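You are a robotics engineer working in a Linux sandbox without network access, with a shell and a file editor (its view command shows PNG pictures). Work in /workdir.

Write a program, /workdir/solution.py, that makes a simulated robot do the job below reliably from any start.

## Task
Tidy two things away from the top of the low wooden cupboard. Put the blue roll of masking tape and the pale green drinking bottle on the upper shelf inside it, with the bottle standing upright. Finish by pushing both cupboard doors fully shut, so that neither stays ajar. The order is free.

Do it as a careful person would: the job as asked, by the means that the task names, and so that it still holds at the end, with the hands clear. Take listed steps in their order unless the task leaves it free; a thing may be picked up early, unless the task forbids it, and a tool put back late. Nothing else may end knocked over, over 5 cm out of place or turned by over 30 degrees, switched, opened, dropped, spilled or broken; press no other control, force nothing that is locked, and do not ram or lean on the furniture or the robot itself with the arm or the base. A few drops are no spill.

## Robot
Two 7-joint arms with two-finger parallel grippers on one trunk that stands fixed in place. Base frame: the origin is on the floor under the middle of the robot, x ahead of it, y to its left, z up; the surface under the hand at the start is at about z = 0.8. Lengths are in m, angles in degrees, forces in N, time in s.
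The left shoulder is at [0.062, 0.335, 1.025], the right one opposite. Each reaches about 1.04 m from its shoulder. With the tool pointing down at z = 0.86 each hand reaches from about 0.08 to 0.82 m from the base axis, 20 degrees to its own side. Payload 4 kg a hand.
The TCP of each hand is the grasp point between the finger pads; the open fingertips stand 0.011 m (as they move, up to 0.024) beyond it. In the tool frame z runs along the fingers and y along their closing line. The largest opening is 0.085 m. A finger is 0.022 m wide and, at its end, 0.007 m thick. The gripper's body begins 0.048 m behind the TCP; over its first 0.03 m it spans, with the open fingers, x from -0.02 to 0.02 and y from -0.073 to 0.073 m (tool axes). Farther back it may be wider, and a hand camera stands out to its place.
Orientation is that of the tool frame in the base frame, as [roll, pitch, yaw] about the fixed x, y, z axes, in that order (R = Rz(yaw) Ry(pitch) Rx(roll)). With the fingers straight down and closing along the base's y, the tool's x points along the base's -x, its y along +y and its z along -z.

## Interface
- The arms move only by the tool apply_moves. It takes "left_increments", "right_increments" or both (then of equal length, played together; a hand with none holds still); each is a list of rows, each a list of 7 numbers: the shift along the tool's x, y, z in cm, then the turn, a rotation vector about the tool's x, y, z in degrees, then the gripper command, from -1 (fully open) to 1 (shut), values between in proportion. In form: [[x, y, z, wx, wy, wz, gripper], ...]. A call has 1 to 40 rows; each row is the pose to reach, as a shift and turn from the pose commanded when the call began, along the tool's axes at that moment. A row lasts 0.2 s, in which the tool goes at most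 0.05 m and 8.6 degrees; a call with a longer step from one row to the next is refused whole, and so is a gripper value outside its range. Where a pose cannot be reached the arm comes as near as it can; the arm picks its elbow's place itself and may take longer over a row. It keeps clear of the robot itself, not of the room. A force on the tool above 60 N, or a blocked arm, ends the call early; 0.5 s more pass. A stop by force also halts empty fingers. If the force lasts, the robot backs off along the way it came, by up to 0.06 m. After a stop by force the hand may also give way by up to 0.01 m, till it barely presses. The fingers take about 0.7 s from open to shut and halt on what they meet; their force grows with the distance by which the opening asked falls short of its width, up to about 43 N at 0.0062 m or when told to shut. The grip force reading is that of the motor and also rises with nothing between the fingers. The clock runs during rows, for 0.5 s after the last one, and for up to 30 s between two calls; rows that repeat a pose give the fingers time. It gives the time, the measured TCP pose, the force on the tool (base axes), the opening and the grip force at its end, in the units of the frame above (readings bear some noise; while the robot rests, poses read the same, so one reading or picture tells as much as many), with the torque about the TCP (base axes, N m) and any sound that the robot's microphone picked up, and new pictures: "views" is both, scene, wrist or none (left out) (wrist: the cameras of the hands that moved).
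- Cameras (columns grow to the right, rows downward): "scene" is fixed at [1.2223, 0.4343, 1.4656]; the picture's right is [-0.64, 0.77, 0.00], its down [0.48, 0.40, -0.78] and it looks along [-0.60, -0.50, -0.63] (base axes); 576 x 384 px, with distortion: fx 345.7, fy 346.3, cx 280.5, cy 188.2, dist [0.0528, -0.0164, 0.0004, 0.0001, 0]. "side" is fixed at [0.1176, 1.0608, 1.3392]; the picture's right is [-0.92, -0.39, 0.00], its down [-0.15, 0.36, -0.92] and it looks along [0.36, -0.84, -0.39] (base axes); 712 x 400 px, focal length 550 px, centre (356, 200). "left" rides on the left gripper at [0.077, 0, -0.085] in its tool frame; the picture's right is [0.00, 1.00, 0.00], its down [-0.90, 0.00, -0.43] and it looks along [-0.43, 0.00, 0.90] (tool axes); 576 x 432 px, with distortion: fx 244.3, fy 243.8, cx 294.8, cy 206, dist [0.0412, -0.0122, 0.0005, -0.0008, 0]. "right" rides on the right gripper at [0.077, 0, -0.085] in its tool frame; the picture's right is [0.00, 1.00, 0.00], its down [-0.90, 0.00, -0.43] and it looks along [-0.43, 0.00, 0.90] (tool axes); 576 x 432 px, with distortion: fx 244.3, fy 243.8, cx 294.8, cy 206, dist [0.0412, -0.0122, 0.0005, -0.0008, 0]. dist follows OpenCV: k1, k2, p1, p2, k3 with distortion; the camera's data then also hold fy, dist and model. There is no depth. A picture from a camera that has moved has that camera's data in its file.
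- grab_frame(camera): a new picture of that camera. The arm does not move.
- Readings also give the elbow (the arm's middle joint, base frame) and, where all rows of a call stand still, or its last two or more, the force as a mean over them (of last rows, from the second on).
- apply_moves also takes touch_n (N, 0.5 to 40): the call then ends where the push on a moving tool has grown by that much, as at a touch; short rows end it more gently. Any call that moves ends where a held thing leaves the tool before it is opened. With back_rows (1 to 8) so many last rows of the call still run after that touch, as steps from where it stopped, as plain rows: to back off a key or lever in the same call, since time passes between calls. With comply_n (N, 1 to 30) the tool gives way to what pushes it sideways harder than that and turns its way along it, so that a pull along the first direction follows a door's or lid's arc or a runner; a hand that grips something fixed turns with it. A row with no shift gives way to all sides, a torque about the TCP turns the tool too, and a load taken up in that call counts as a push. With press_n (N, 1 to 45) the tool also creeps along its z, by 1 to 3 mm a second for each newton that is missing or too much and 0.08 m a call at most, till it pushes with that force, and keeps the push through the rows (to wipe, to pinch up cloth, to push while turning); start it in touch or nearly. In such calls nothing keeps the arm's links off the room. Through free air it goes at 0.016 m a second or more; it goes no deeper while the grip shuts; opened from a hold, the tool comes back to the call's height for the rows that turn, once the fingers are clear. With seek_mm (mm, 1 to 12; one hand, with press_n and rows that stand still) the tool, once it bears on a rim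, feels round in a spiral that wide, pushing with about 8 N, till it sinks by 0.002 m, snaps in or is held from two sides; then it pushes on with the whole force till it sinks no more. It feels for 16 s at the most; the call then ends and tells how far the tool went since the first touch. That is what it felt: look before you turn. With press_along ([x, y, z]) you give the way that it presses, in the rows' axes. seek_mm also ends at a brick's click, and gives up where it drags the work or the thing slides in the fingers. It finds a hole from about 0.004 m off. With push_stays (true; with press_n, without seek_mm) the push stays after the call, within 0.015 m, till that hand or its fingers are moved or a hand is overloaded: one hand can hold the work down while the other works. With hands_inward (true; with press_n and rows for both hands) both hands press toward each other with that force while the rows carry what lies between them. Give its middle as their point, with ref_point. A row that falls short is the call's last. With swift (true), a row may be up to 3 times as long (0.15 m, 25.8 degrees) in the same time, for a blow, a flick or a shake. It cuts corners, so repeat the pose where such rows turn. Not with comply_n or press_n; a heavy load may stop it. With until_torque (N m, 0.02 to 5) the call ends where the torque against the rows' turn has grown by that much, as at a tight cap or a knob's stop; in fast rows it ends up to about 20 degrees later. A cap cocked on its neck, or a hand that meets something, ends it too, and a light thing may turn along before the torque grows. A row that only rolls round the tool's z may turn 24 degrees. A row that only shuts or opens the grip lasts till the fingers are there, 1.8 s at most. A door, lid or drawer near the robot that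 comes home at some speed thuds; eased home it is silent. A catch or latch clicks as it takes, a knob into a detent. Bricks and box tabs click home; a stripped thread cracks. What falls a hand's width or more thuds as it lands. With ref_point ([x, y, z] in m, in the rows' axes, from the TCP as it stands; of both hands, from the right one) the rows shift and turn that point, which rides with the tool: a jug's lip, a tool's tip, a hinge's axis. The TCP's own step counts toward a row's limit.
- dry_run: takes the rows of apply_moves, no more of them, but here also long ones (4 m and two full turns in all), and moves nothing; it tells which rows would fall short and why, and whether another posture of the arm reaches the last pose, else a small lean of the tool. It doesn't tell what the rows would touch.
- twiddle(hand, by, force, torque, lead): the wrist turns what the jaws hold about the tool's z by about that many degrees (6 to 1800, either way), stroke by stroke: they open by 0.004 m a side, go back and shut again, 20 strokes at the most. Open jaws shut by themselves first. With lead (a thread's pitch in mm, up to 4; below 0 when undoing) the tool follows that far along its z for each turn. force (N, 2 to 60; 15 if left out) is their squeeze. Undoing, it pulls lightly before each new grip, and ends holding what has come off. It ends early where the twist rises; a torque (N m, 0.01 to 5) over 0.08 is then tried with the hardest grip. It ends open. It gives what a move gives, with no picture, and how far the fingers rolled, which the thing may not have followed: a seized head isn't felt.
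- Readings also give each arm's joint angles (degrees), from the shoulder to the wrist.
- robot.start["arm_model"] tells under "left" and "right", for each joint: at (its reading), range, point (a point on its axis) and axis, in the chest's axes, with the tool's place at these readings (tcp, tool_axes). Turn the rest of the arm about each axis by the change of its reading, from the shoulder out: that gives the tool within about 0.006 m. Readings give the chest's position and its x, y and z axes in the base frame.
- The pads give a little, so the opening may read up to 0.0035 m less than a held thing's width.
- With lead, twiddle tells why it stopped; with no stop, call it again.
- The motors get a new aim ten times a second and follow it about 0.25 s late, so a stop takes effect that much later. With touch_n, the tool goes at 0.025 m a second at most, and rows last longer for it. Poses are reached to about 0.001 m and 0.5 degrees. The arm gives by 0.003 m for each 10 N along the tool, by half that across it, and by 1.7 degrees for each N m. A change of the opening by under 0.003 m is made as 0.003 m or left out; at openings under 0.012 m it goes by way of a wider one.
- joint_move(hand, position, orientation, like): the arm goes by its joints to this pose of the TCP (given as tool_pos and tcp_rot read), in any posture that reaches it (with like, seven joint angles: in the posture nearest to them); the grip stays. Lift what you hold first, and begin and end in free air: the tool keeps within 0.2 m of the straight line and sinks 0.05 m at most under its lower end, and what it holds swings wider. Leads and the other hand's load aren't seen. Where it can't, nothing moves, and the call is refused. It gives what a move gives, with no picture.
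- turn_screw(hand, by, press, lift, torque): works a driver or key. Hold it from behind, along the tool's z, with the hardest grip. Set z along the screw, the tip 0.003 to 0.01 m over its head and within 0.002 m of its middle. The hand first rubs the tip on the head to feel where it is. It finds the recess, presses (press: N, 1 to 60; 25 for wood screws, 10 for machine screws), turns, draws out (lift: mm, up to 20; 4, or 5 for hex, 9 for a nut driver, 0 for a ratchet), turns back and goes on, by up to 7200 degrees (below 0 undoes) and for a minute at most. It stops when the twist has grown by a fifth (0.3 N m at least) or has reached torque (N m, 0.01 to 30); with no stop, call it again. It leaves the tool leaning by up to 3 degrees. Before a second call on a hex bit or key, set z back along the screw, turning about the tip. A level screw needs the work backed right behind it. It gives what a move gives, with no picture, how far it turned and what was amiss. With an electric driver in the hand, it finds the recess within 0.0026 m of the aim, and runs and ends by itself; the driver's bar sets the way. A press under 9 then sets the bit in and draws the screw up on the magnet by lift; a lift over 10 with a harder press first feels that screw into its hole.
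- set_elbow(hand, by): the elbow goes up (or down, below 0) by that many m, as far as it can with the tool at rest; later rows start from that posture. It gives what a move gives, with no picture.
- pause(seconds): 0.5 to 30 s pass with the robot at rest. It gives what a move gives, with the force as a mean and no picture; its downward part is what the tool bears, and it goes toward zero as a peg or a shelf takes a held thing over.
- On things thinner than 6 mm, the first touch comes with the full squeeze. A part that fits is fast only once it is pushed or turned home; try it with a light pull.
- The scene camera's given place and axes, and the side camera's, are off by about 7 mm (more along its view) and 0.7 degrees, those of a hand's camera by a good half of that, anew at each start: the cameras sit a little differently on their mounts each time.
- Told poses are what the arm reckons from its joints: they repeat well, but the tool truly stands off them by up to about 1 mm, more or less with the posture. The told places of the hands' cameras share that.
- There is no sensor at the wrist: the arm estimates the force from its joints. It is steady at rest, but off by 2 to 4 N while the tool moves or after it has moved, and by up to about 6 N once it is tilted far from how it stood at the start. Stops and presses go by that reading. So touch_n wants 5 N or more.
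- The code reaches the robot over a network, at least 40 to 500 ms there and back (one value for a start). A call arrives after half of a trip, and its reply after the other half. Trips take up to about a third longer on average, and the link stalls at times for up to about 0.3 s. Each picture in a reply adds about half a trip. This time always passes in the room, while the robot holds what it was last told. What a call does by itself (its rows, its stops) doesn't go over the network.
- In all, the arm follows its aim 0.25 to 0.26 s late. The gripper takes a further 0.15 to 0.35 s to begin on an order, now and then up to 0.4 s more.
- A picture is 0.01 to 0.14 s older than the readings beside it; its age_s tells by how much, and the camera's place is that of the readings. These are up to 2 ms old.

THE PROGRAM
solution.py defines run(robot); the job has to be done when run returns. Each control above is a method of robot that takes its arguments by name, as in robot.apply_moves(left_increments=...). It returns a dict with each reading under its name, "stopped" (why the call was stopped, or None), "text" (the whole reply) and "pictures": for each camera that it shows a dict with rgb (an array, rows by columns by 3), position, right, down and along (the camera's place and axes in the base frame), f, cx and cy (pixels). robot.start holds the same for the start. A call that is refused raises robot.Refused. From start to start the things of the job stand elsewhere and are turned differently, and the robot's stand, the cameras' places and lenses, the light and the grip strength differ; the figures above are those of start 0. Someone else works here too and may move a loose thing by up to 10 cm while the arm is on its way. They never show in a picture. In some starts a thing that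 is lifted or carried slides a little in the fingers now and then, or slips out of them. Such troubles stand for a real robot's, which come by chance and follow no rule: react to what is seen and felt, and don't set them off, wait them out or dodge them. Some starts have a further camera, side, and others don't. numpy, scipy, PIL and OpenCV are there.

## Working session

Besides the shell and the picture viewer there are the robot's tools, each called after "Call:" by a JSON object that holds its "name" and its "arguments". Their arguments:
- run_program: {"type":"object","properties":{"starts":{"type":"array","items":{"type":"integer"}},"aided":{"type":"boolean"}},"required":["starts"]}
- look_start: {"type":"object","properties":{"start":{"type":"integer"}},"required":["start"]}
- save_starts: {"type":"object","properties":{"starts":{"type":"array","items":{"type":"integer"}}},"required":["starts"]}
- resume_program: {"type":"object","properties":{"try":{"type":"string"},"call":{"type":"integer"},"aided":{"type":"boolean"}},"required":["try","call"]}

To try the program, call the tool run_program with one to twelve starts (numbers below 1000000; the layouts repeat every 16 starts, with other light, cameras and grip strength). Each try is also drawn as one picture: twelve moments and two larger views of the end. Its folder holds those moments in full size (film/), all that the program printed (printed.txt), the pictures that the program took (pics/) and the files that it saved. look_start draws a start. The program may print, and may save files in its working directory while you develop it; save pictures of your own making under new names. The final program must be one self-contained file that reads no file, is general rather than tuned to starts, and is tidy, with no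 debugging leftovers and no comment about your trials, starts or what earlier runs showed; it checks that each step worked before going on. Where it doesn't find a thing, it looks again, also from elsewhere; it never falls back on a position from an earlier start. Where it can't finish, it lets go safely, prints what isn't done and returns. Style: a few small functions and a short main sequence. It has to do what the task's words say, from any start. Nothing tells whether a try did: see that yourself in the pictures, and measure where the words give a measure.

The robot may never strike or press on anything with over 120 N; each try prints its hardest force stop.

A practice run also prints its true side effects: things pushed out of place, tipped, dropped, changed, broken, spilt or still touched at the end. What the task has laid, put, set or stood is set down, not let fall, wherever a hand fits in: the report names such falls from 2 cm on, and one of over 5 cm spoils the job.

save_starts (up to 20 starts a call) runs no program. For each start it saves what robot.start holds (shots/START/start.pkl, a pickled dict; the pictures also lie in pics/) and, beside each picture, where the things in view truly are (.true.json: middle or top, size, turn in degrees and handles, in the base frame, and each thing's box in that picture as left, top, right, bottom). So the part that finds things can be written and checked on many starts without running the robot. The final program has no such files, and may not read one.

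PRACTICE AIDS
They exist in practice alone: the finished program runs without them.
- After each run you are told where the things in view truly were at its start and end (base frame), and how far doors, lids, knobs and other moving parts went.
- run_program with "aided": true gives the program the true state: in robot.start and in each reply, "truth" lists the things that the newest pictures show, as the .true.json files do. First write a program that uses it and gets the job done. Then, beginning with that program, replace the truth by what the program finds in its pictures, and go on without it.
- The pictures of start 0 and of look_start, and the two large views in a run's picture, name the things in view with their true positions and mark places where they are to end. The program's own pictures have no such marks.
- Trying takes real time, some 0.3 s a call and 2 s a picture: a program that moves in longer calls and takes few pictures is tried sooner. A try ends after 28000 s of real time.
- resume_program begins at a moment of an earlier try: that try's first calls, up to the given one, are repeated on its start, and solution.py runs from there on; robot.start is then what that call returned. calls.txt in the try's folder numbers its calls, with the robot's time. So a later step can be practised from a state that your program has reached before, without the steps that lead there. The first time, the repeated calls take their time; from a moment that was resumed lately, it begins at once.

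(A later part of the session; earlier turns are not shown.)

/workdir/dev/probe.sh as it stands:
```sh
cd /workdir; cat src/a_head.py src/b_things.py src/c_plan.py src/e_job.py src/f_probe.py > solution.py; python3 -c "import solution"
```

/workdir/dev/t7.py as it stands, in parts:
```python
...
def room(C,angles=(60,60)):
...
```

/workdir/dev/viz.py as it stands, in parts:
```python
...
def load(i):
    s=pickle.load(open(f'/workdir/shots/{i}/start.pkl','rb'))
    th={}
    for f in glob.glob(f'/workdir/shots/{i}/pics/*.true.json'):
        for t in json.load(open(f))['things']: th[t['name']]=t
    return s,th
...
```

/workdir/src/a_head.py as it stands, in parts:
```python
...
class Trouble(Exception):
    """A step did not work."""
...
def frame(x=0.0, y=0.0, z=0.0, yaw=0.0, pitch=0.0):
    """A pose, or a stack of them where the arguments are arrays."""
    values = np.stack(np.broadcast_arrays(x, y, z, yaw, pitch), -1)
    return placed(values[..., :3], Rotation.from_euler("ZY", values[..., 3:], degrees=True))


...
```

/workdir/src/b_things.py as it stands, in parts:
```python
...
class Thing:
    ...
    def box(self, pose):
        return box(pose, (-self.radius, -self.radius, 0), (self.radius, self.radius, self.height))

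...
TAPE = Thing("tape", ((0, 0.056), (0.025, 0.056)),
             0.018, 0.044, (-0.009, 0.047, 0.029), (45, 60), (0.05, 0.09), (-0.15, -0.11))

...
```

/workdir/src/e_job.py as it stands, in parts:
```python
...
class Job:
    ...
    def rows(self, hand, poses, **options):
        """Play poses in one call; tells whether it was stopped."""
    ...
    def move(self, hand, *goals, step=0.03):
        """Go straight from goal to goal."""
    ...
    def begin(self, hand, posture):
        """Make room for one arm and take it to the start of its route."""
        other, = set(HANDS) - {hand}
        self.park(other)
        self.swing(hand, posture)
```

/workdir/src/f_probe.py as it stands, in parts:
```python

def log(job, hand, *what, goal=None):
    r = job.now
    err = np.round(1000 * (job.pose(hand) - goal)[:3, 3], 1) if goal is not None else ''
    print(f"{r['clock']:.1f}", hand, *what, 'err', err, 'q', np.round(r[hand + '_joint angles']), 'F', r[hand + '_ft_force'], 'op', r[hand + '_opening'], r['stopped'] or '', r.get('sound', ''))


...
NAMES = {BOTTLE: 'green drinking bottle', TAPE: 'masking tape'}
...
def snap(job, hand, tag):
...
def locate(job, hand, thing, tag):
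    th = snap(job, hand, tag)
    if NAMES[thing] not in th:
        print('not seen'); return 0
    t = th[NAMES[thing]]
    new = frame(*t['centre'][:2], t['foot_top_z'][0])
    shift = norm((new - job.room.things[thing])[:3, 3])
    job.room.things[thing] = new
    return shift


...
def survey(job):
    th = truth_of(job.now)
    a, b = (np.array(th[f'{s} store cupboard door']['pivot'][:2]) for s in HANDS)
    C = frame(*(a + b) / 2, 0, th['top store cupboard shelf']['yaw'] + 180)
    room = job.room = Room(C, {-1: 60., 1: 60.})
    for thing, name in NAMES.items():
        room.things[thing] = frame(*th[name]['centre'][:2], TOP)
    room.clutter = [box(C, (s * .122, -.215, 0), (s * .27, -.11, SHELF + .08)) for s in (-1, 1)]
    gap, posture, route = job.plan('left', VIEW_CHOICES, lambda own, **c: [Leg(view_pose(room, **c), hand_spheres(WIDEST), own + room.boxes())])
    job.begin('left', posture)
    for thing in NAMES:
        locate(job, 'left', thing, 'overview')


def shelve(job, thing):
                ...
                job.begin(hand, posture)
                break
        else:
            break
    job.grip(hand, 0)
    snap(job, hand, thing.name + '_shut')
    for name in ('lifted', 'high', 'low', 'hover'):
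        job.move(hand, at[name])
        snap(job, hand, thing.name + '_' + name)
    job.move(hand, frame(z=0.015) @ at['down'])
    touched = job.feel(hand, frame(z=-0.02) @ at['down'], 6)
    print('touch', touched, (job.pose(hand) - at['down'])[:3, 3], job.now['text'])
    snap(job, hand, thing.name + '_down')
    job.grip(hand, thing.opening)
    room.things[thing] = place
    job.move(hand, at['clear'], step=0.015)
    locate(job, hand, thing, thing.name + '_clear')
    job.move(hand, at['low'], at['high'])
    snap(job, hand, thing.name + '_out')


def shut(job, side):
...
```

Call:
{"name": "run_program", "arguments": {"starts": [0,1], "aided": true}}

```text
start 0: the program ran to its end; ended at 210 s after 108 calls; force stops 0; side effects: none; picture: runs/011_start0/film.png
truly, at the start (base frame, m): masking tape middle [0.409, -0.524, 0.812], turned 128.0 degrees; top store cupboard shelf top [0.65, -0.445, 0.449], turned 180.0 degrees; green drinking bottle middle [0.454, -0.302, 0.899], turned 149.0 degrees; left store cupboard door middle [0.941, -0.06, 0.441], turned to 60.0 degrees (shut 0.0, open 108.0); right store cupboard door middle [0.359, -0.06, 0.441], turned to 60.0 degrees (shut 0.0, open 108.0); bottle cap middle [0.454, -0.302, 0.99], turned 149.0 degrees
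truly, at the end (base frame, m): masking tape middle [0.629, -0.346, 0.461], turned -176.0 degrees; green drinking bottle middle [0.581, -0.481, 0.548], turned 127.0 degrees; left store cupboard door middle [0.849, -0.237, 0.441], turned to -0.0 degrees (shut 0.0, open 108.0); right store cupboard door middle [0.451, -0.237, 0.441], turned to -0.0 degrees (shut 0.0, open 108.0); dustpan middle [0.8, -0.42, 0.832], turned 0.0 degrees; bottle cap middle [0.581, -0.481, 0.639], turned 127.0 degrees; plunger carton middle [0.85, -0.39, 0.484], turned -176.0 degrees
truly, parts that move: left store cupboard door turns from 0 (shut) to 108 (open) degrees: 60 at the start, -0 to 60 on the way, -0 at the end; right store cupboard door turns from 0 (shut) to 108 (open) degrees: 60 at the start, 0 to 60 on the way, -0 at the end
ore cup': ([0.941, -0.06, 0.441], 60.0), 'right store cu': ([0.451, -0.237, 0.441], -0.0)}
194.6 left rows 4 {} err [ 0.3 -0.9  0.2] q [ -7.  82. -11.  51.  88. -49. -48.] F [-0.8, -0.1, 1.1] op 0.0  
  snap door1_behind {'masking tape': ([0.629, -0.346, 0.461], 0), 'green drinking': ([0.581, -0.481, 0.548], 0), 'left store cup': ([0.941, -0.06, 0.441], 60.0), 'right store cu': ([0.451, -0.237, 0.441], -0.0)}
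203.0 left rows 38 {} err [-0.8  0.   0.2] q [ 14.  84. -12.  46. 104. -62. -54.] F [1.0, 1.2, 0.2] op 0.0  
  snap door1_4 {'masking tape': ([0.629, -0.346, 0.461], 0), 'green drinking': ([0.581, -0.481, 0.548], 0), 'left store cup': ([0.849, -0.237, 0.441], -0.0), 'right store cu': ([0.451, -0.237, 0.441], -0.0)}
207.8 left rows 24 {'touch_n': 12} err [ 1.2 18.8  0.6] q [ 17.  87. -10.  37. 106. -64. -60.] F [0.7, 2.3, 1.3] op 0.0 stopped in row 19 (left hand): the force on the tool changed by as much as was asked; the commanded pose now lies on the row's line, as far along as the tool got 
touch True [ 0.0012 -0.0012  0.0006] clock: 207.8
left_tool_pos: [0.6759, -0.202, 0.7879]
left_tcp_rot: [179.9, -73.9, -94.4]
left_ft_force: [0.7, 2.3, 1.3]
left_torque: [0.06, 0.26, -0.23]
left_opening: 0.0
left_gripper_force: 34.9
left_joint angles: [17.3, 87.3, -10.5, 36.7, 105.7, -64.5, -60.3]
left_elbow: [0.4631, 0.2101, 1.045]
right_tool_pos: [0.1785, -0.1452, 1.9788]
right_tcp_rot: [25.7, -27.0, -132.1]
right_ft_force: [2.8, 1.1, -1.4]
right_torque: [0.13, -0.72, 0.6]
right_opening: 0.0448
right_gripper_force: 0.0
right_joint angles: [-0.6, -0.1, -0.6, 25.3, -122.8, 45.0, 77.3]
right_elbow: [0.0591, -0.335, 1.446]
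left joints allow a turn about the tool's z of: [240.0, -110.0]
chest position: [-0.0, 0.0001, 1.0247]
chest axes: [[1.0, 0.0, 0.0], [0.0, 1.0, 0.0], [0.0, 0.0, 1.0]]
stopped in row 19 (left hand): the force on the tool changed by as much as was asked; the commanded pose now lies on the row's line, as far along as the tool got
  snap door1_0 {'masking tape': ([0.629, -0.346, 0.461], 0), 'green drinking': ([0.581, -0.481, 0.548], 0), 'left store cup': ([0.849, -0.237, 0.441], -0.0), 'right store cu': ([0.451, -0.237, 0.441], -0.0)}
209.3 left rows 4 {} err [-1.2 -0.8  0. ] q [ 10.  83.  -9.  48. 106. -70. -52.] F [1.5, -0.8, 1.4] op 0.0  
  snap door1_clear {'masking tape': ([0.629, -0.346, 0.461], 0), 'green drinking': ([0.581, -0.481, 0.548], 0), 'left store cup': ([0.849, -0.237, 0.441], -0.0), 'right store cu': ([0.451, -0.237, 0.441], -0.0)}

start 1: the program crashed; ended at 130 s after 78 calls; force stops 0; side effects: none; picture: runs/011_start1/film.png
truly, at the start (base frame, m): masking tape middle [0.684, 0.08, 0.812], turned 11.0 degrees; top store cupboard shelf top [0.88, 0.11, 0.449], turned -135.0 degrees; green drinking bottle middle [0.877, 0.271, 0.899], turned 43.0 degrees; left store cupboard door middle [0.814, 0.588, 0.441], turned to 60.0 degrees (shut 0.0, open 108.0); right store cupboard door middle [0.402, 0.176, 0.441], turned to 60.0 degrees (shut 0.0, open 108.0)
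truly, at the end (base frame, m): masking tape middle [0.825, 0.209, 0.461], turned 11.0 degrees; top store cupboard shelf top [0.88, 0.11, 0.449], turned -135.0 degrees; green drinking bottle middle [0.858, 0.084, 0.548], turned 1.0 degrees; left store cupboard door middle [0.814, 0.588, 0.441], turned to 60.0 degrees (shut 0.0, open 108.0); right store cupboard door middle [0.402, 0.176, 0.441], turned to 60.0 degrees (shut 0.0, open 108.0)
truly, parts that move: left store cupboard door turns from 0 (shut) to 108 (open) degrees: 60 at the start, 60 to 60 on the way, 60 at the end; right store cupboard door turns from 0 (shut) to 108 (open) degrees: 60 at the start, 60 to 60 on the way, 60 at the end
cup': ([0.814, 0.588, 0.441], 60.0), 'right store cu': ([0.402, 0.176, 0.441], 60.0)}
plan left 0.021 [  50.   16.    3.  114.   20.   61. -127.] {'radius': 0.22, 'height': 0.782, 'pitch': 70.0, 'first_yaw': 23.362, 'last_yaw': -99.249}
117.4 left rows 2 {} err [ 0.5  0.1 -0.2] q [ -1.  40.  20.  88. -16.  17.   1.] F [1.2, -3.1, 0.4] op 0.0  
119.6 left jm [ 13.  27.  18.  82. -13.  20. -21.] err [-0.4  0.1  0.3] q [ 13.  27.  18.  83. -13.  20. -20.] F [-0.3, 0.1, 0.4] op 0.0  
121.6 left jm [ 27.  15.  17.  76. -11.  23. -42.] err [ 0.4 -0.3  0.3] q [ 28.  15.  17.  76. -11.  23. -42.] F [-0.1, -0.4, 0.9] op 0.0  
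124.0 left jm [ 33.  20.   3.  93.  14.  36. -76.] err [ 0.2  0.1 -0.2] q [ 34.  20.   4.  93.  14.  36. -75.] F [0.9, -1.1, 1.5] op 0.0  
126.1 left jm [  42.   18.    3.  103.   17.   49. -101.] err [-0.4 -0.2  0.1] q [  43.   18.    4.  104.   16.   48. -101.] F [0.2, -1.2, 1.4] op 0.0  
128.2 left jm [  50.   16.    3.  114.   20.   61. -127.] err [ 0.3  0.2 -0. ] q [  51.   16.    4.  114.   19.   60. -126.] F [2.0, -1.9, 0.9] op 0.0  
  snap door-1_above {'masking tape': ([0.825, 0.209, 0.461], 0), 'green drinking': ([0.858, 0.084, 0.548], 0), 'left store cup': ([0.814, 0.588, 0.441], 60.0), 'right store cu': ([0.402, 0.176, 0.441], 60.0)}
129.8 left rows 5 {} err [-0.1  0.6 -0.1] q [  51.   33.    7.  124.   26.   35. -137.] F [0.4, -1.4, 2.1] op 0.0  
  snap door-1_behind {'masking tape': ([0.825, 0.209, 0.461], 0), 'green drinking': ([0.858, 0.084, 0.548], 0), 'left store cup': ([0.814, 0.588, 0.441], 60.0), 'right store cu': ([0.402, 0.176, 0.441], 60.0)}
Traceback (most recent call last):
  File "solution.py", line 626, in run
    shut(job, side)
    ~~~~^^^^^^^^^^^
  File "solution.py", line 608, in shut
    job.rows(hand, poses)
    ~~~~~~~~^^^^^^^^^^^^^
  File "solution.py", line 428, in rows
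    self.now = self.robot.apply_moves(**{f"{hand}_increments": rows.tolist()}, **options)
               ~~~~~~~~~~~~~~~~~~~~~~^^^^^^^^^^^^^^^^^^^^^^^^^^^^^^^^^^^^^^^^^^^^^^^^^^^^
Refused: row 1 steps farther than a row can; nothing moved
```

```bash
cd /workdir; grep -v '^left_\|^right_\|^chest' runs/011_start0/printed.txt | cut -c1-230 | sed 's/, .left store cup.*//' 
```

```text
plan left 0.04 [-15.  59. -34.  66. -54.  68. 113.] {'x': 0.013, 'y': 0.316, 'z': 1.141}
3.0 right jm [ 90. -20.  59.  67.  27.  73. 142.] err [0. 0. 0.] q [ 90. -19.  60.  67.  26.  73. 142.] F [0.6, 1.0, -1.3] op 0.0851  
5.1 right jm [ 62.  -3.  43.  44.  19.  47. 143.] err [ 0.2  0.2 -0.4] q [ 61.  -3.  41.  44.  19.  47. 142.] F [0.7, 1.3, -2.9] op 0.0851  
7.2 right jm [ 31.  -3.  28.  22.  35.  59. 142.] err [ 0.3  0.7 -0.1] q [ 38.  -4.  32.  22.  38.  59. 142.] F [1.6, 1.2, -4.8] op 0.0851  
9.7 right jm [  0.   0.   0.  25.  36.  45. 141.] err [ 0.9  0.1 -0. ] q [ 16.  -0.  16.  25.  36.  46. 141.] F [2.4, 1.0, -3.5] op 0.0851  
11.6 left jm [ 14.  34. -18.  65. -10.  61. 133.] err [ 0.2  0.2 -0.3] q [ 14.  34. -18.  65. -10.  62. 133.] F [0.3, 0.9, -0.6] op 0.0851  
13.5 left jm [  2.  46. -28.  63. -32.  58. 126.] err [-0.4  0.5  0.1] q [  3.  46. -27.  63. -33.  58. 127.] F [0.8, -0.8, -1.3] op 0.0851  
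15.4 left jm [-15.  59. -34.  66. -54.  68. 113.] err [-0.4  0.5  0.2] q [-15.  58. -34.  66. -54.  68. 113.] F [1.7, -0.1, 0.2] op 0.0851  
  snap overview {'masking tape': ([0.409, -0.524, 0.812], 0), 'green drinking': ([0.454, -0.302, 0.899], 0)
  snap overview {'masking tape': ([0.409, -0.524, 0.812], 0), 'green drinking': ([0.454, -0.302, 0.899], 0)
plan right 0.02 [  82.   34.   21.   97. -136.  -98.   45.] {'pitch': 18.677, 'side': 0.993, 'pick_yaw': -61.932, 'high_x': 0.034, 'high_y': 0.115, 'high_yaw': -55.283, 'low_x': 0.192, 'low_y': 0.057, 'low_yaw': -34.881, 'x': -0.0
26.4 right rows 2 {} err [0.1 0.  0. ] q [ 16.  -0.  16.  25.  36.  46. 141.] F [2.4, 1.2, -3.2] op 0.0851  
28.1 left jm [ -4.  40. -22.  52. -53.  59. 114.] err [ 0.5  0.  -0.2] q [ -4.  41. -22.  52. -52.  60. 114.] F [1.4, -0.1, 0.1] op 0.0851  
30.1 left jm [  0.  17. -10.  35. -56.  55. 110.] err [-0.  -0.4 -0.1] q [ -0.  17. -12.  35. -55.  55. 110.] F [-0.7, 0.0, -0.3] op 0.0851  
32.4 left jm [  0.   0.   0.  25. -54.  45. 113.] err [ 2.  -0.1 -1. ] q [ -7.   0.  -8.  26. -54.  44. 113.] F [-1.2, 2.8, -1.5] op 0.0851  
34.8 right jm [ 27.   5.  15.  33.   6.  22. 130.] err [ 0.1 -0.3 -0.1] q [ 20.   5.   6.  34.  10.  22. 127.] F [2.6, 0.8, -1.2] op 0.0851  
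37.3 right jm [ 39.  11.  15.  42. -24.  -2. 118.] err [-0.3  0.3 -0.3] q [ 43.  11.  21.  43. -12.  -2. 105.] F [1.8, 1.8, -2.0] op 0.0851  
39.9 right jm [ 48.  16.  21.  57. -47. -23.  88.] err [ 0.5  0.  -0.4] q [ 48.  16.  22.  57. -47. -23.  88.] F [1.9, 1.8, -2.7] op 0.0851  
42.4 right jm [ 52.  21.  21.  71. -81. -43.  72.] err [ 0.6 -0.  -0.1] q [ 51.  21.  19.  71. -80. -44.  72.] F [1.8, 0.7, -1.6] op 0.0851  
44.6 right jm [  67.   27.   20.   84. -108.  -71.   58.] err [-0.5  0.3 -0.5] q [  65.   27.   17.   84. -107.  -72.   58.] F [1.2, 0.1, -1.0] op 0.0851  
46.9 right jm [  82.   34.   21.   97. -136.  -98.   45.] err [-0.3  0.4 -0.1] q [  80.   34.   18.   97. -136.  -99.   44.] F [1.0, 0.3, -3.9] op 0.0851  
  snap bottle_above {'masking tape': ([0.409, -0.524, 0.812], 0), 'green drinking': ([0.454, -0.302, 0.899], 0)
48.8 right rows 5 {} err [-0.7 -0.8 -0.6] q [  77.   45.   18.  106. -137.  -83.   32.] F [2.2, -0.1, -2.8] op 0.0851  
  snap bottle_ready {'masking tape': ([0.409, -0.524, 0.812], 0), 'green drinking': ([0.454, -0.302, 0.899], 0)
50.4 right rows 3 {} err [ 0.3  0.4 -0. ] q [  72.   45.   21.  113. -131.  -73.   29.] F [0.1, -2.0, -4.3] op 0.0851  
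  snap bottle_near {'masking tape': ([0.409, -0.524, 0.812], 0), 'green drinking': ([0.454, -0.302, 0.899], 0)
51.8 right rows 3 {} err [ 0.1 -0.3  0.6] q [  65.   46.   24.  120. -122.  -64.   25.] F [2.5, 0.0, -3.9] op 0.0851  
  snap bottle_grasp {'masking tape': ([0.409, -0.524, 0.812], 0), 'green drinking': ([0.454, -0.302, 0.899], 0)
54.1 right rows 2 {} err [-0.1  0.5  0.3] q [  65.   46.   24.  120. -122.  -64.   25.] F [2.6, 0.2, -3.9] op 0.0695  
  snap bottle_shut {'masking tape': ([0.409, -0.524, 0.812], 0), 'green drinking': ([0.454, -0.302, 0.899], 0)
55.5 right rows 3 {} err [ 0.1  0.1 -0.5] q [  67.   33.   26.  118. -122.  -73.   36.] F [1.7, -0.8, -8.0] op 0.0695  
  snap bottle_lifted {'masking tape': ([0.409, -0.524, 0.812], 0), 'green drinking': ([0.454, -0.303, 0.988], 0)
59.0 right rows 10 {} err [ 1.  -0.5  0.1] q [  54.   60.   21.   55. -127.  -84.   69.] F [1.0, -0.8, -6.8] op 0.0695  
  snap bottle_high {'masking tape': ([0.409, -0.524, 0.812], 0), 'green drinking': ([0.684, -0.114, 0.988], 1)
62.8 right rows 15 {} err [0.1 1.2 0.8] q [  39.  103.   26.   35. -115.  -51.   49.] F [2.2, 0.8, -7.6] op 0.0695  
  snap bottle_low {'masking tape': ([0.409, -0.524, 0.812], 0), 'green drinking': ([0.842, -0.17, 0.588], 0)
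67.2 right rows 14 {} err [ 2.4 -2.  -0.9] q [  30.   94.   25.   73. -131.  -58.   28.] F [1.2, -1.3, -7.4] op 0.0695  
  snap bottle_hover {'masking tape': ([0.409, -0.524, 0.812], 0), 'green drinking': ([0.582, -0.482, 0.587], 0)
68.3 right rows 1 {} err [-0.2 -0.4  0.3] q [  30.   97.   24.   69. -132.  -59.   26.] F [0.4, -0.9, -6.8] op 0.0695  
71.2 right rows 18 {'touch_n': 6} err [ 0.7 -0.1 20.6] q [  29.   99.   23.   66. -132.  -60.   27.] F [0.5, -0.1, -6.6] op 0.0695 stopped in row 10 (right hand): the force on the tool changed by as much as was asked; the commande
touch True [ 0.0007 -0.0001  0.0006] clock: 71.2
right joints allow a turn about the tool's z of: [220.0, -150.0]
stopped in row 10 (right hand): the force on the tool changed by as much as was asked; the commanded pose now lies on the row's line, as far along as the tool got
  snap bottle_down {'masking tape': ([0.409, -0.524, 0.812], 0), 'green drinking': ([0.581, -0.48, 0.548], 0)
72.8 right rows 2 {} err [-0.6  0.6  0.4] q [  30.   99.   23.   67. -132.  -60.   27.] F [0.3, -0.2, -4.1] op 0.0847  
74.7 right rows 6 {} err [-0.9 -0.2 -0.5] q [  36.   96.   19.   64. -135.  -68.   29.] F [1.6, -1.0, -2.2] op 0.0847  
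  snap bottle_clear {'masking tape': ([0.409, -0.524, 0.812], 0), 'green drinking': ([0.581, -0.481, 0.548], 0)
78.7 right rows 12 {} err [-0.2  1.1  1.1] q [  39.  102.   25.   35. -114.  -51.   49.] F [-0.2, 1.5, -3.0] op 0.0847  
83.1 right rows 15 {} err [ 0.3 -2.  -1.1] q [  54.   59.   21.   57. -127.  -82.   68.] F [1.6, -0.7, -3.1] op 0.0847  
  snap bottle_out {'masking tape': ([0.409, -0.524, 0.812], 0), 'green drinking': ([0.581, -0.481, 0.548], 0)
plan right 0.037 [  21.   29.   16.   87. -146.  -85.   59.] {'pitch': 45.233, 'side': 0.294, 'pick_yaw': -105.559, 'high_x': 0.017, 'high_y': 0.154, 'high_yaw': -25.17, 'low_x': 0.144, 'low_y': 0.1, 'low_yaw': -20.422, 'x': -0.02
95.1 right rows 2 {} err [-0.1  0.2  0.1] q [  54.   59.   21.   57. -127.  -82.   68.] F [1.5, -0.6, -3.1] op 0.0448  
96.9 right jm [  40.   39.   16.   66. -133.  -80.   69.] err [-0.1 -0.3 -0.7] q [  41.   40.   18.   66. -134.  -79.   70.] F [0.9, -0.7, -3.0] op 0.0448  
98.2 right jm [  32.   35.   17.   72. -138.  -73.   65.] err [ 0.4  0.3 -0.5] q [  31.   35.   15.   72. -137.  -74.   64.] F [2.4, -0.6, -2.3] op 0.0448  
99.8 right jm [  21.   29.   16.   87. -146.  -85.   59.] err [-0.  -0.2 -0.2] q [  21.   29.   16.   88. -146.  -84.   60.] F [1.6, -0.7, -1.3] op 0.0448  
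  snap tape_above {'masking tape': ([0.409, -0.524, 0.812], 0), 'green drinking': ([0.581, -0.481, 0.548], 0)
101.7 right rows 5 {} err [-0.6 -0.3  0.3] q [  17.   37.   15.   99. -144.  -67.   50.] F [0.8, -0.5, -1.4] op 0.0448  
  snap tape_ready {'masking tape': ([0.409, -0.524, 0.812], 0), 'green drinking': ([0.581, -0.481, 0.548], 0)
102.9 right rows 2 {} err [ 0.3 -0.7 -0.4] q [  14.   41.   16.  102. -142.  -59.   46.] F [1.3, -1.3, -1.6] op 0.0448  
  snap tape_near {'masking tape': ([0.409, -0.524, 0.812], 0), 'green drinking': ([0.581, -0.481, 0.548], 0)
104.1 right rows 2 {} err [0.7 0.4 0.1] q [  14.   46.   18.  105. -140.  -51.   44.] F [1.1, -0.8, -2.2] op 0.0448  
  snap tape_grasp {'masking tape': ([0.409, -0.524, 0.812], 0), 'green drinking': ([0.581, -0.481, 0.548], 0)
105.9 right rows 2 {} err [-0.3  0.1  0.7] q [  14.   46.   18.  106. -140.  -50.   43.] F [0.6, -0.5, -0.6] op 0.0207  
  snap tape_shut {'masking tape': ([0.412, -0.522, 0.813], 0), 'green drinking': ([0.581, -0.481, 0.548], 0)
107.3 right rows 3 {} err [ 0.5 -0.7  0.3] q [  12.   35.   16.  103. -141.  -62.   52.] F [1.0, -1.4, -3.6] op 0.0203  
  snap tape_lifted {'masking tape': ([0.412, -0.523, 0.902], 1), 'green drinking': ([0.581, -0.481, 0.548], 0)
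112.2 right rows 19 {} err [-0.9  0.6 -1.8] q [  41.   48.   -4.   75. -122.  -54.   77.] F [0.4, 1.3, -2.7] op 0.0203  
  snap tape_high {'masking tape': ([0.664, -0.07, 0.9], 1), 'green drinking': ([0.581, -0.481, 0.548], 0)
116.1 right rows 15 {} err [-0.8  0.4  0.2] q [  33.   97.    4.   41. -111.  -33.   68.] F [0.6, -0.5, -1.6] op 0.0203  
  snap tape_low {'masking tape': ([0.791, -0.126, 0.501], 1), 'green drinking': ([0.581, -0.481, 0.548], 0)
119.0 right rows 10 {} err [0.6 1.1 0.5] q [ 39.  90.  27.  83. -99. -18.  14.] F [1.0, -0.4, -3.4] op 0.0203  
  snap tape_hover {'masking tape': ([0.629, -0.346, 0.502], 1), 'green drinking': ([0.581, -0.481, 0.548], 0)
120.1 right rows 1 {} err [-0.6 -1.8  0.1] q [  39.   94.   27.   80. -101.  -18.   14.] F [1.9, -1.4, -3.8] op 0.0203  
122.7 right rows 18 {'touch_n': 6} err [ 0.7  0.5 20.6] q [  38.   96.   26.   77. -102.  -19.   15.] F [1.0, 0.7, -1.3] op 0.0203 stopped in row 10 (right hand): the force on the tool changed by as much as was asked; the commande
touch True [0.0007 0.0005 0.0006] clock: 122.7
right joints allow a turn about the tool's z of: [250.0, -160.0]
stopped in row 10 (right hand): the force on the tool changed by as much as was asked; the commanded pose now lies on the row's line, as far along as the tool got
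  snap tape_down {'masking tape': ([0.63, -0.346, 0.462], 1), 'green drinking': ([0.581, -0.481, 0.548], 0)
124.3 right rows 2 {} err [-0.8 -0.6  0.1] q [  38.   96.   26.   78. -101.  -19.   15.] F [0.9, 1.4, -1.2] op 0.0448  
126.0 right rows 5 {} err [-0.8 -0.6  0.2] q [ 43.  88.  27.  87. -99. -18.  12.] F [-0.2, 0.5, -2.4] op 0.0448  
  snap tape_clear {'masking tape': ([0.629, -0.346, 0.461], 0), 'green drinking': ([0.581, -0.481, 0.548], 0)
128.8 right rows 9 {} err [ 0.8 -0.2 -0.1] q [  32.   97.    3.   41. -109.  -33.   67.] F [1.3, 1.3, -0.4] op 0.0448  
132.4 right rows 15 {} err [-1.5  1.7 -0.3] q [  42.   48.   -3.   75. -123.  -54.   77.] F [0.0, 0.8, -1.1] op 0.0448  
  snap tape_out {'masking tape': ([0.629, -0.346, 0.461], 0), 'green drinking': ([0.581, -0.481, 0.548], 0)
plan left 0.025 [ 21.  22. -56. 116.  49.  48. -84.] {'radius': 0.22, 'height': 0.782, 'pitch': 70.0, 'first_yaw': -21.129, 'last_yaw': -93.944}
140.9 left rows 2 {} err [-1.5  0.2  0.2] q [ -8.   0.  -8.  25. -54.  45. 113.] F [-0.9, 2.2, -2.4] op 0.0  
143.3 right jm [  26.   27.   -6.   56. -124.  -26.   83.] err [ 0.2 -0.4  0.1] q [  25.   27.   -7.   56. -124.  -26.   82.] F [1.6, 2.3, -0.8] op 0.0448  
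145.7 right jm [   9.    6.  -10.   38. -125.    3.   88.] err [-0.5 -0.8  0. ] q [  10.    6.   -8.   38. -124.    3.   86.] F [1.9, 2.2, -2.6] op 0.0448  
147.4 right jm [   3.    5.   -6.   27. -123.   21.   80.] err [ 0.4 -0.2 -0.5] q [   5.    5.   -4.   27. -124.   21.   81.] F [3.4, 2.6, -2.1] op 0.0448  
149.4 right jm [   0.    0.    0.   25. -123.   45.   77.] err [ 0.2 -0.2 -0.1] q [  -1.   -0.   -1.   25. -123.   45.   77.] F [3.7, 0.6, -1.2] op 0.0448  
152.2 left jm [ -3.   4. -16.  40. -37.  43.  78.] err [ 0.1  0.1 -0.1] q [  0.   3. -12.  40. -38.  42.  79.] F [0.3, 0.9, -1.7] op 0.0  
154.8 left jm [  2.   7. -25.  54. -20.  40.  44.] err [ 0.   0.3 -0.6] q [  5.   7. -20.  54. -22.  41.  45.] F [0.9, 1.1, -1.0] op 0.0  
157.0 left jm [  9.  11. -30.  69.  -1.  43.  17.] err [-0.3 -0.2 -0. ] q [ 10.  11. -28.  69.  -2.  43.  18.] F [-0.6, 1.0, -0.5] op 0.0  
159.2 left jm [ 13.  15. -39.  83.  20.  46. -11.] err [ 0.2  0.3 -0.1] q [ 13.  14. -38.  84.  20.  46. -11.] F [-0.2, 1.0, -0.6] op 0.0  
161.8 left jm [ 17.  18. -47. 100.  34.  47. -48.] err [ 0.   0.8 -0.2] q [ 19.  18. -44. 100.  32.  46. -46.] F [-0.3, 2.1, -3.2] op 0.0  
164.4 left jm [ 21.  22. -56. 116.  49.  48. -84.] err [-0.2  0.1 -0. ] q [ 23.  21. -53. 116.  47.  47. -83.] F [1.0, 2.7, -0.9] op 0.0  
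  snap door-1_above {'masking tape': ([0.629, -0.346, 0.461], 0), 'green drinking': ([0.581, -0.481, 0.548], 0)
166.2 left rows 5 {} err [ 0.2 -0.4 -0.2] q [  38.   38.  -34.  124.   80.   34. -116.] F [0.0, 1.2, -0.4] op 0.0  
  snap door-1_behind {'masking tape': ([0.629, -0.346, 0.461], 0), 'green drinking': ([0.581, -0.481, 0.548], 0)
174.6 left rows 38 {} err [0.1 0.3 0.6] q [ 19.  69. -63.  73.  58.  53.   8.] F [0.6, 2.6, -0.5] op 0.0  
  snap door-1_4 {'masking tape': ([0.629, -0.346, 0.461], 0), 'green drinking': ([0.581, -0.481, 0.548], 0)
177.8 left rows 18 {'touch_n': 12} err [-0.4 22.7  1. ] q [ 21.  71. -65.  69.  59.  56.  12.] F [-0.9, 3.7, -0.4] op 0.0 stopped in row 12 (left hand): the force on the tool changed by as much as was asked; the commanded pose now
touch True [-0.0004  0.0027  0.001 ] clock: 177.8
left joints allow a turn about the tool's z of: [170.0, -250.0]
stopped in row 12 (left hand): the force on the tool changed by as much as was asked; the commanded pose now lies on the row's line, as far along as the tool got
  snap door-1_0 {'masking tape': ([0.629, -0.346, 0.461], 0), 'green drinking': ([0.581, -0.481, 0.548], 0)
179.3 left rows 3 {} err [-0.6 -0.3 -1.1] q [  8.  68. -67.  84.  60.  51.  13.] F [2.4, 1.0, -0.4] op 0.0  
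  snap door-1_clear {'masking tape': ([0.629, -0.346, 0.461], 0), 'green drinking': ([0.581, -0.481, 0.548], 0)
plan left 0.015 [-11.  68. -11.  63.  90. -50. -51.] {'radius': 0.375, 'height': 0.782, 'pitch': 16.184, 'first_yaw': -52.197, 'last_yaw': -95.217}
185.2 left rows 2 {} err [-0.2 -0.1 -0.1] q [  8.  68. -67.  84.  60.  51.  13.] F [2.3, 0.9, -0.3] op 0.0  
188.0 left jm [  3.  63. -56.  67.  70.  15.  -9.] err [ 0.6 -0.4 -0.2] q [  3.  63. -56.  66.  70.  16.  -8.] F [-0.8, -0.3, -0.3] op 0.0  
190.1 left jm [ -4.  66. -36.  58.  81. -11. -28.] err [-0.2  0.4 -0.1] q [ -4.  66. -35.  58.  82. -11. -29.] F [-0.5, 1.5, -1.3] op 0.0  
192.9 left jm [-11.  68. -11.  63.  90. -50. -51.] err [-0.4  0.8 -0.5] q [-11.  68. -11.  64.  90. -50. -51.] F [0.3, 0.5, -0.2] op 0.0  
  snap door1_above {'masking tape': ([0.629, -0.346, 0.461], 0), 'green drinking': ([0.581, -0.481, 0.548], 0)
194.6 left rows 4 {} err [ 0.3 -0.9  0.2] q [ -7.  82. -11.  51.  88. -49. -48.] F [-0.8, -0.1, 1.1] op 0.0  
  snap door1_behind {'masking tape': ([0.629, -0.346, 0.461], 0), 'green drinking': ([0.581, -0.481, 0.548], 0)
203.0 left rows 38 {} err [-0.8  0.   0.2] q [ 14.  84. -12.  46. 104. -62. -54.] F [1.0, 1.2, 0.2] op 0.0  
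  snap door1_4 {'masking tape': ([0.629, -0.346, 0.461], 0), 'green drinking': ([0.581, -0.481, 0.548], 0)
207.8 left rows 24 {'touch_n': 12} err [ 1.2 18.8  0.6] q [ 17.  87. -10.  37. 106. -64. -60.] F [0.7, 2.3, 1.3] op 0.0 stopped in row 19 (left hand): the force on the tool changed by as much as was asked; the commanded pose now l
touch True [ 0.0012 -0.0012  0.0006] clock: 207.8
left joints allow a turn about the tool's z of: [240.0, -110.0]
stopped in row 19 (left hand): the force on the tool changed by as much as was asked; the commanded pose now lies on the row's line, as far along as the tool got
  snap door1_0 {'masking tape': ([0.629, -0.346, 0.461], 0), 'green drinking': ([0.581, -0.481, 0.548], 0)
209.3 left rows 4 {} err [-1.2 -0.8  0. ] q [ 10.  83.  -9.  48. 106. -70. -52.] F [1.5, -0.8, 1.4] op 0.0  
  snap door1_clear {'masking tape': ([0.629, -0.346, 0.461], 0), 'green drinking': ([0.581, -0.481, 0.548], 0)
```

View /workdir/runs/011_start0/film.png

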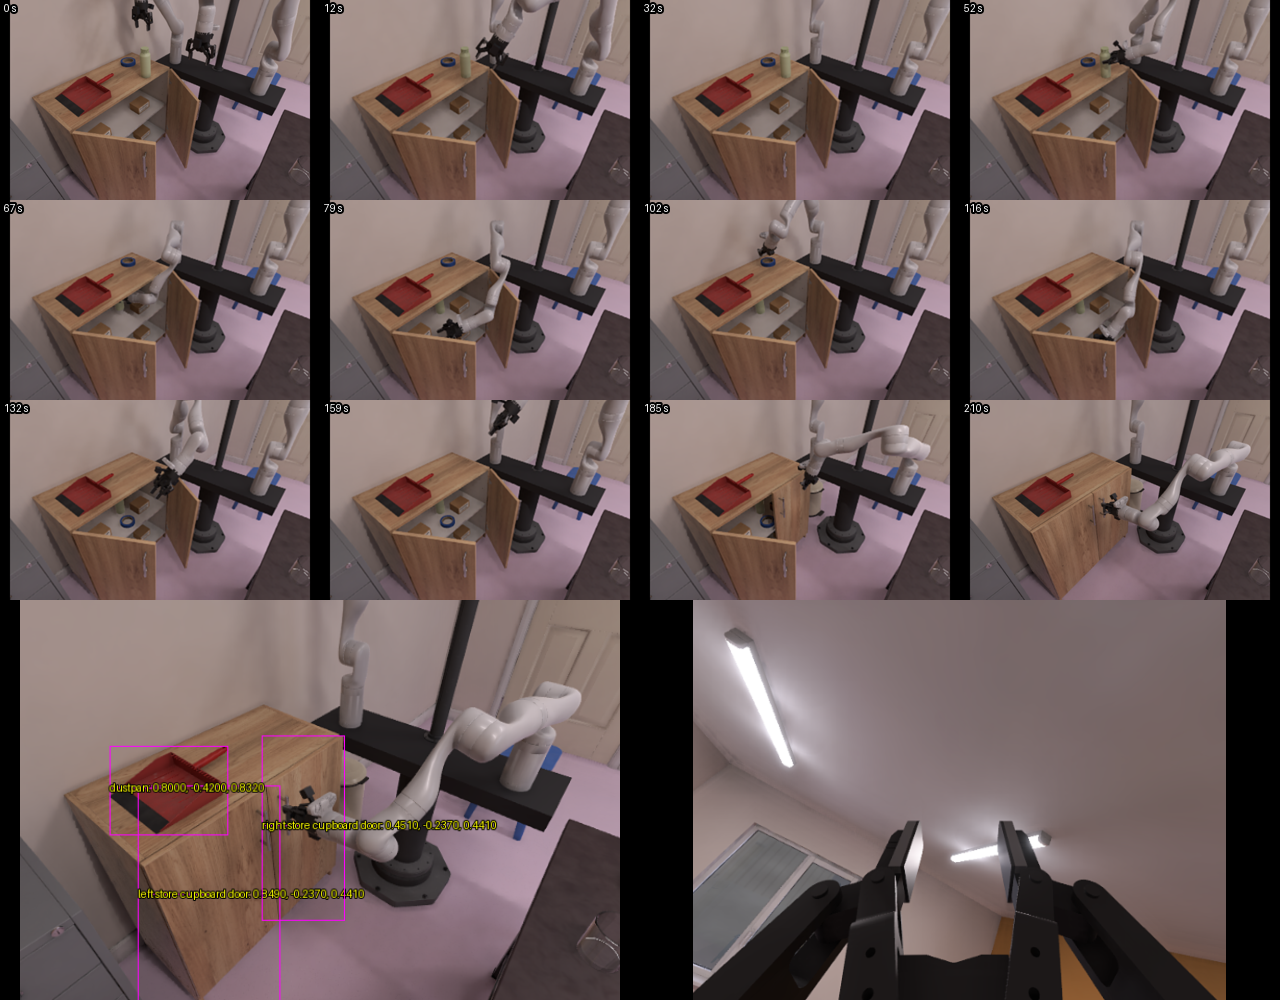

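```bash
cd /workdir; python3 - <<'E'
s=open('/workdir/src/f_probe.py').read()
s=s.replace('''def log(job''','''import builtins
LOG = []


def print(*a):
    with open('log.txt', 'a') as f:
        builtins.print(*a, file=f)
    if a[0] in ('MOVED', 'TROUBLE', 'REFUSED', 'LOST'):
        builtins.print(*a)


def log(job''',1)
s=s.replace("    job.rows(hand, poses)\n","    job.move(hand, poses[0])\n    job.rows(hand, poses[1:])\n")
s=s.replace("[:3, 3], job.now['text'])","[:3, 3])")
s=s.replace("""        snap(job, hand, thing.name + '_' + name)
    job.move(hand, frame""","""        snap(job, hand, thing.name + '_' + name)
        if job.now[hand + '_opening'] < 0.01:
            print('LOST', name, job.now['text'])
            raise Trouble('lost')
    job.move(hand, frame""")
s=s.replace("""            shut(job, side)
""","""            shut(job, side)
        job.begin('left', job.view)
        snap(job, 'left', 'final')
""")
s=s.replace("    job.begin('left', posture)\n","    job.begin('left', posture)\n    job.view = posture\n")
s=s.replace("""    for thing in NAMES:
        locate(job, 'left', thing, 'overview')
""","""    th = snap(job, 'left', 'overview')
    c = th['dustpan']
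    room.clutter.append(box(frame(*c['centre'], c['yaw']), -np.array(c['size']) / 2, np.array(c['size']) / 2)) if 'size' in c else None
""").replace("c = th['dustpan']","c = th.get('dustpan', {})")
open('/workdir/src/f_probe.py','w').write(s)
s=open('/workdir/src/b_things.py').read()
s=s.replace("0.018, 0.044, (-0.009, 0.047, 0.029)","0.02, 0.044, (-0.009, 0.045, 0.029)")
open('/workdir/src/b_things.py','w').write(s)
E
sh dev/probe.sh; python3 -c "
import pickle;d=pickle.load(open('runs/011_start0/snap_001_overview.pkl','rb'));print(d['truth'].keys()); print(d['pic'].keys())"
```

```text
dict_keys(['masking tape', 'top store cupboard shelf', 'green drinking bottle', 'left store cupboard door', 'right store cupboard door', 'bottle cap'])
dict_keys(['position', 'right', 'down', 'along', 'f', 'cx', 'cy', 'fy', 'dist', 'model', 'age_s', 'rgb'])
```

Call:
{"name": "run_program", "arguments": {"starts": [1,2,3,4,5,54,57,7], "aided": true}}

```text
start 1: the program ran to its end; ended at 197 s after 107 calls; force stops 0; side effects: none; picture: runs/012_start1/film.png
truly, at the start (base frame, m): masking tape middle [0.684, 0.08, 0.812], turned 11.0 degrees; top store cupboard shelf top [0.88, 0.11, 0.449], turned -135.0 degrees; green drinking bottle middle [0.877, 0.271, 0.899], turned 43.0 degrees; left store cupboard door middle [0.814, 0.588, 0.441], turned to 60.0 degrees (shut 0.0, open 108.0); right store cupboard door middle [0.402, 0.176, 0.441], turned to 60.0 degrees (shut 0.0, open 108.0)
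truly, at the end (base frame, m): masking tape middle [0.829, 0.209, 0.461], turned 8.0 degrees; top store cupboard shelf top [0.88, 0.11, 0.449], turned -135.0 degrees; green drinking bottle middle [0.863, 0.09, 0.548], turned 2.0 degrees; left store cupboard door middle [0.874, 0.398, 0.441], turned to -0.0 degrees (shut 0.0, open 108.0); right store cupboard door middle [0.592, 0.116, 0.441], turned to -0.0 degrees (shut 0.0, open 108.0)
truly, parts that move: left store cupboard door turns from 0 (shut) to 108 (open) degrees: 60 at the start, -0 to 60 on the way, -0 at the end; right store cupboard door turns from 0 (shut) to 108 (open) degrees: 60 at the start, 0 to 60 on the way, -0 at the end

start 2: the program ran to its end; ended at 213 s after 106 calls; force stops 0; side effects: none; picture: runs/012_start2/film.png
truly, at the start (base frame, m): masking tape middle [0.427, -0.429, 0.812], turned -154.0 degrees; top store cupboard shelf top [0.7, -0.495, 0.449], turned 180.0 degrees; green drinking bottle middle [0.601, -0.479, 0.899], turned 15.0 degrees; left store cupboard door middle [0.991, -0.11, 0.441], turned to 60.0 degrees (shut 0.0, open 108.0); right store cupboard door middle [0.409, -0.11, 0.441], turned to 60.0 degrees (shut 0.0, open 108.0); bottle cap middle [0.601, -0.479, 0.99], turned 15.0 degrees
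truly, at the end (base frame, m): masking tape middle [0.712, -0.385, 0.461], turned -129.0 degrees; top store cupboard shelf top [0.7, -0.495, 0.449], turned 180.0 degrees; green drinking bottle middle [0.675, -0.495, 0.548], turned 9.0 degrees; left store cupboard door middle [0.899, -0.287, 0.441], turned to -0.0 degrees (shut 0.0, open 108.0); right store cupboard door middle [0.501, -0.287, 0.441], turned to -0.0 degrees (shut 0.0, open 108.0)
truly, parts that move: left store cupboard door turns from 0 (shut) to 108 (open) degrees: 60 at the start, -0 to 60 on the way, -0 at the end; right store cupboard door turns from 0 (shut) to 108 (open) degrees: 60 at the start, 0 to 60 on the way, -0 at the end

start 3: the program ran to its end; ended at 206 s after 108 calls; force stops 0; side effects: none; picture: runs/012_start3/film.png
truly, at the start (base frame, m): masking tape middle [0.706, -0.096, 0.812], turned 50.0 degrees; top store cupboard shelf top [0.845, 0.216, 0.449], turned -135.0 degrees; green drinking bottle middle [0.606, 0.149, 0.899], turned 87.0 degrees; left store cupboard door middle [0.778, 0.694, 0.441], turned to 60.0 degrees (shut 0.0, open 108.0); right store cupboard door middle [0.367, 0.282, 0.441], turned to 60.0 degrees (shut 0.0, open 108.0); bottle cap middle [0.606, 0.149, 0.99], turned 87.0 degrees
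truly, at the end (base frame, m): masking tape middle [0.79, 0.314, 0.461], turned 94.0 degrees; top store cupboard shelf top [0.845, 0.216, 0.449], turned -135.0 degrees; green drinking bottle middle [0.822, 0.189, 0.548], turned 115.0 degrees; left store cupboard door middle [0.838, 0.504, 0.441], turned to -0.0 degrees (shut 0.0, open 108.0); right store cupboard door middle [0.557, 0.222, 0.441], turned to -0.0 degrees (shut 0.0, open 108.0)
truly, parts that move: left store cupboard door turns from 0 (shut) to 108 (open) degrees: 60 at the start, -0 to 60 on the way, -0 at the end; right store cupboard door turns from 0 (shut) to 108 (open) degrees: 60 at the start, 0 to 60 on the way, -0 at the end

start 4: the program ran to its end; ended at 216 s after 109 calls; force stops 0; side effects: none; picture: runs/012_start4/film.png
truly, at the start (base frame, m): masking tape middle [0.617, -0.01, 0.812], turned 53.0 degrees; top store cupboard shelf top [0.845, 0.145, 0.449], turned -135.0 degrees; green drinking bottle middle [0.933, 0.089, 0.899], turned 40.0 degrees; left store cupboard door middle [0.778, 0.624, 0.441], turned to 60.0 degrees (shut 0.0, open 108.0); right store cupboard door middle [0.367, 0.211, 0.441], turned to 60.0 degrees (shut 0.0, open 108.0)
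truly, at the end (base frame, m): masking tape middle [0.788, 0.242, 0.461], turned 64.0 degrees; top store cupboard shelf top [0.845, 0.145, 0.449], turned -135.0 degrees; green drinking bottle middle [0.826, 0.116, 0.548], turned 12.0 degrees; left store cupboard door middle [0.839, 0.433, 0.441], turned to -0.0 degrees (shut 0.0, open 108.0); right store cupboard door middle [0.557, 0.151, 0.441], turned to -0.0 degrees (shut 0.0, open 108.0)
truly, parts that move: left store cupboard door turns from 0 (shut) to 108 (open) degrees: 60 at the start, -0 to 60 on the way, -0 at the end; right store cupboard door turns from 0 (shut) to 108 (open) degrees: 60 at the start, 0 to 60 on the way, -0 at the end

start 5: the program ran to its end; ended at 229 s after 125 calls; force stops 0; side effects: none; picture: runs/012_start5/film.png
truly, at the start (base frame, m): masking tape middle [0.494, -0.579, 0.812], turned -59.0 degrees; top store cupboard shelf top [0.65, -0.445, 0.449], turned 180.0 degrees; green drinking bottle middle [0.496, -0.403, 0.899], turned 78.0 degrees; left store cupboard door middle [0.941, -0.06, 0.441], turned to 60.0 degrees (shut 0.0, open 108.0); right store cupboard door middle [0.359, -0.06, 0.441], turned to 60.0 degrees (shut 0.0, open 108.0); bottle cap middle [0.496, -0.403, 0.99], turned 78.0 degrees
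truly, at the end (base frame, m): masking tape middle [0.671, -0.338, 0.461], turned -56.0 degrees; top store cupboard shelf top [0.65, -0.445, 0.449], turned 180.0 degrees; green drinking bottle middle [0.597, -0.459, 0.548], turned 59.0 degrees; left store cupboard door middle [0.849, -0.237, 0.441], turned to -0.0 degrees (shut 0.0, open 108.0); right store cupboard door middle [0.451, -0.237, 0.441], turned to -0.0 degrees (shut 0.0, open 108.0)
truly, parts that move: left store cupboard door turns from 0 (shut) to 108 (open) degrees: 60 at the start, -0 to 60 on the way, -0 at the end; right store cupboard door turns from 0 (shut) to 108 (open) degrees: 60 at the start, 0 to 60 on the way, -0 at the end
MOVED 0.0533385414123784
MOVED 0.017117242768623593

start 54: the program ran to its end; ended at 212 s after 114 calls; force stops 0; side effects: none; picture: runs/012_start54/film.png
truly, at the start (base frame, m): masking tape middle [0.364, -0.475, 0.812], turned -25.0 degrees; top store cupboard shelf top [0.65, -0.445, 0.449], turned 180.0 degrees; green drinking bottle middle [0.516, -0.436, 0.899], turned -140.0 degrees; left store cupboard door middle [0.941, -0.06, 0.441], turned to 60.0 degrees (shut 0.0, open 108.0); right store cupboard door middle [0.359, -0.06, 0.441], turned to 60.0 degrees (shut 0.0, open 108.0); bottle cap middle [0.516, -0.436, 0.99], turned -140.0 degrees
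truly, at the end (base frame, m): masking tape middle [0.674, -0.337, 0.461], turned 12.0 degrees; top store cupboard shelf top [0.65, -0.445, 0.449], turned 180.0 degrees; green drinking bottle middle [0.589, -0.465, 0.548], turned -157.0 degrees; left store cupboard door middle [0.849, -0.237, 0.441], turned to -0.0 degrees (shut 0.0, open 108.0); right store cupboard door middle [0.451, -0.237, 0.441], turned to -0.0 degrees (shut 0.0, open 108.0)
truly, parts that move: left store cupboard door turns from 0 (shut) to 108 (open) degrees: 60 at the start, -0 to 60 on the way, -0 at the end; right store cupboard door turns from 0 (shut) to 108 (open) degrees: 60 at the start, 0 to 60 on the way, -0 at the end

start 57: the program ran to its end; ended at 227 s after 106 calls; force stops 0; side effects: none; picture: runs/012_start57/film.png
truly, at the start (base frame, m): masking tape middle [0.692, -0.061, 0.812], turned -83.0 degrees; top store cupboard shelf top [0.845, 0.216, 0.449], turned -135.0 degrees; green drinking bottle middle [0.626, 0.218, 0.899], turned -48.0 degrees; left store cupboard door middle [0.779, 0.694, 0.441], turned to 60.0 degrees (shut 0.0, open 108.0); right store cupboard door middle [0.367, 0.282, 0.441], turned to 60.0 degrees (shut 0.0, open 108.0); bottle cap middle [0.627, 0.218, 0.99], turned -48.0 degrees
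truly, at the end (base frame, m): masking tape middle [0.792, 0.316, 0.461], turned -68.0 degrees; top store cupboard shelf top [0.845, 0.216, 0.449], turned -135.0 degrees; green drinking bottle middle [0.832, 0.196, 0.548], turned -14.0 degrees; left store cupboard door middle [0.839, 0.504, 0.441], turned to -0.0 degrees (shut 0.0, open 108.0); right store cupboard door middle [0.557, 0.222, 0.441], turned to -0.0 degrees (shut 0.0, open 108.0)
truly, parts that move: left store cupboard door turns from 0 (shut) to 108 (open) degrees: 60 at the start, -0 to 60 on the way, -0 at the end; right store cupboard door turns from 0 (shut) to 108 (open) degrees: 60 at the start, 0 to 60 on the way, -0 at the end

start 7: the program ran to its end; ended at 69 s after 29 calls; force stops 0; side effects: bottle/cap is still touched; picture: runs/012_start7/film.png
truly, at the start (base frame, m): masking tape middle [0.746, -0.156, 0.812], turned 38.0 degrees; top store cupboard shelf top [0.845, 0.145, 0.449], turned -135.0 degrees; green drinking bottle middle [0.491, 0.025, 0.899], turned 23.0 degrees; left store cupboard door middle [0.778, 0.624, 0.441], turned to 60.0 degrees (shut 0.0, open 108.0); right store cupboard door middle [0.367, 0.211, 0.441], turned to 60.0 degrees (shut 0.0, open 108.0)
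truly, at the end (base frame, m): masking tape middle [0.746, -0.156, 0.812], turned 38.0 degrees; top store cupboard shelf top [0.845, 0.145, 0.449], turned -135.0 degrees; green drinking bottle middle [0.491, 0.023, 0.899], turned 22.0 degrees; left store cupboard door middle [0.778, 0.624, 0.441], turned to 60.0 degrees (shut 0.0, open 108.0); right store cupboard door middle [0.367, 0.211, 0.441], turned to 60.0 degrees (shut 0.0, open 108.0); bottle cap middle [0.491, 0.023, 0.991], turned 22.0 degrees
truly, parts that move: left store cupboard door turns from 0 (shut) to 108 (open) degrees: 60 at the start, 60 to 60 on the way, 60 at the end; right store cupboard door turns from 0 (shut) to 108 (open) degrees: 60 at the start, 60 to 60 on the way, 60 at the end
TROUBLE the left arm was stopped: stopped in row 4 (left hand): the held thing left the tool; the commanded pose is now the measured one
```

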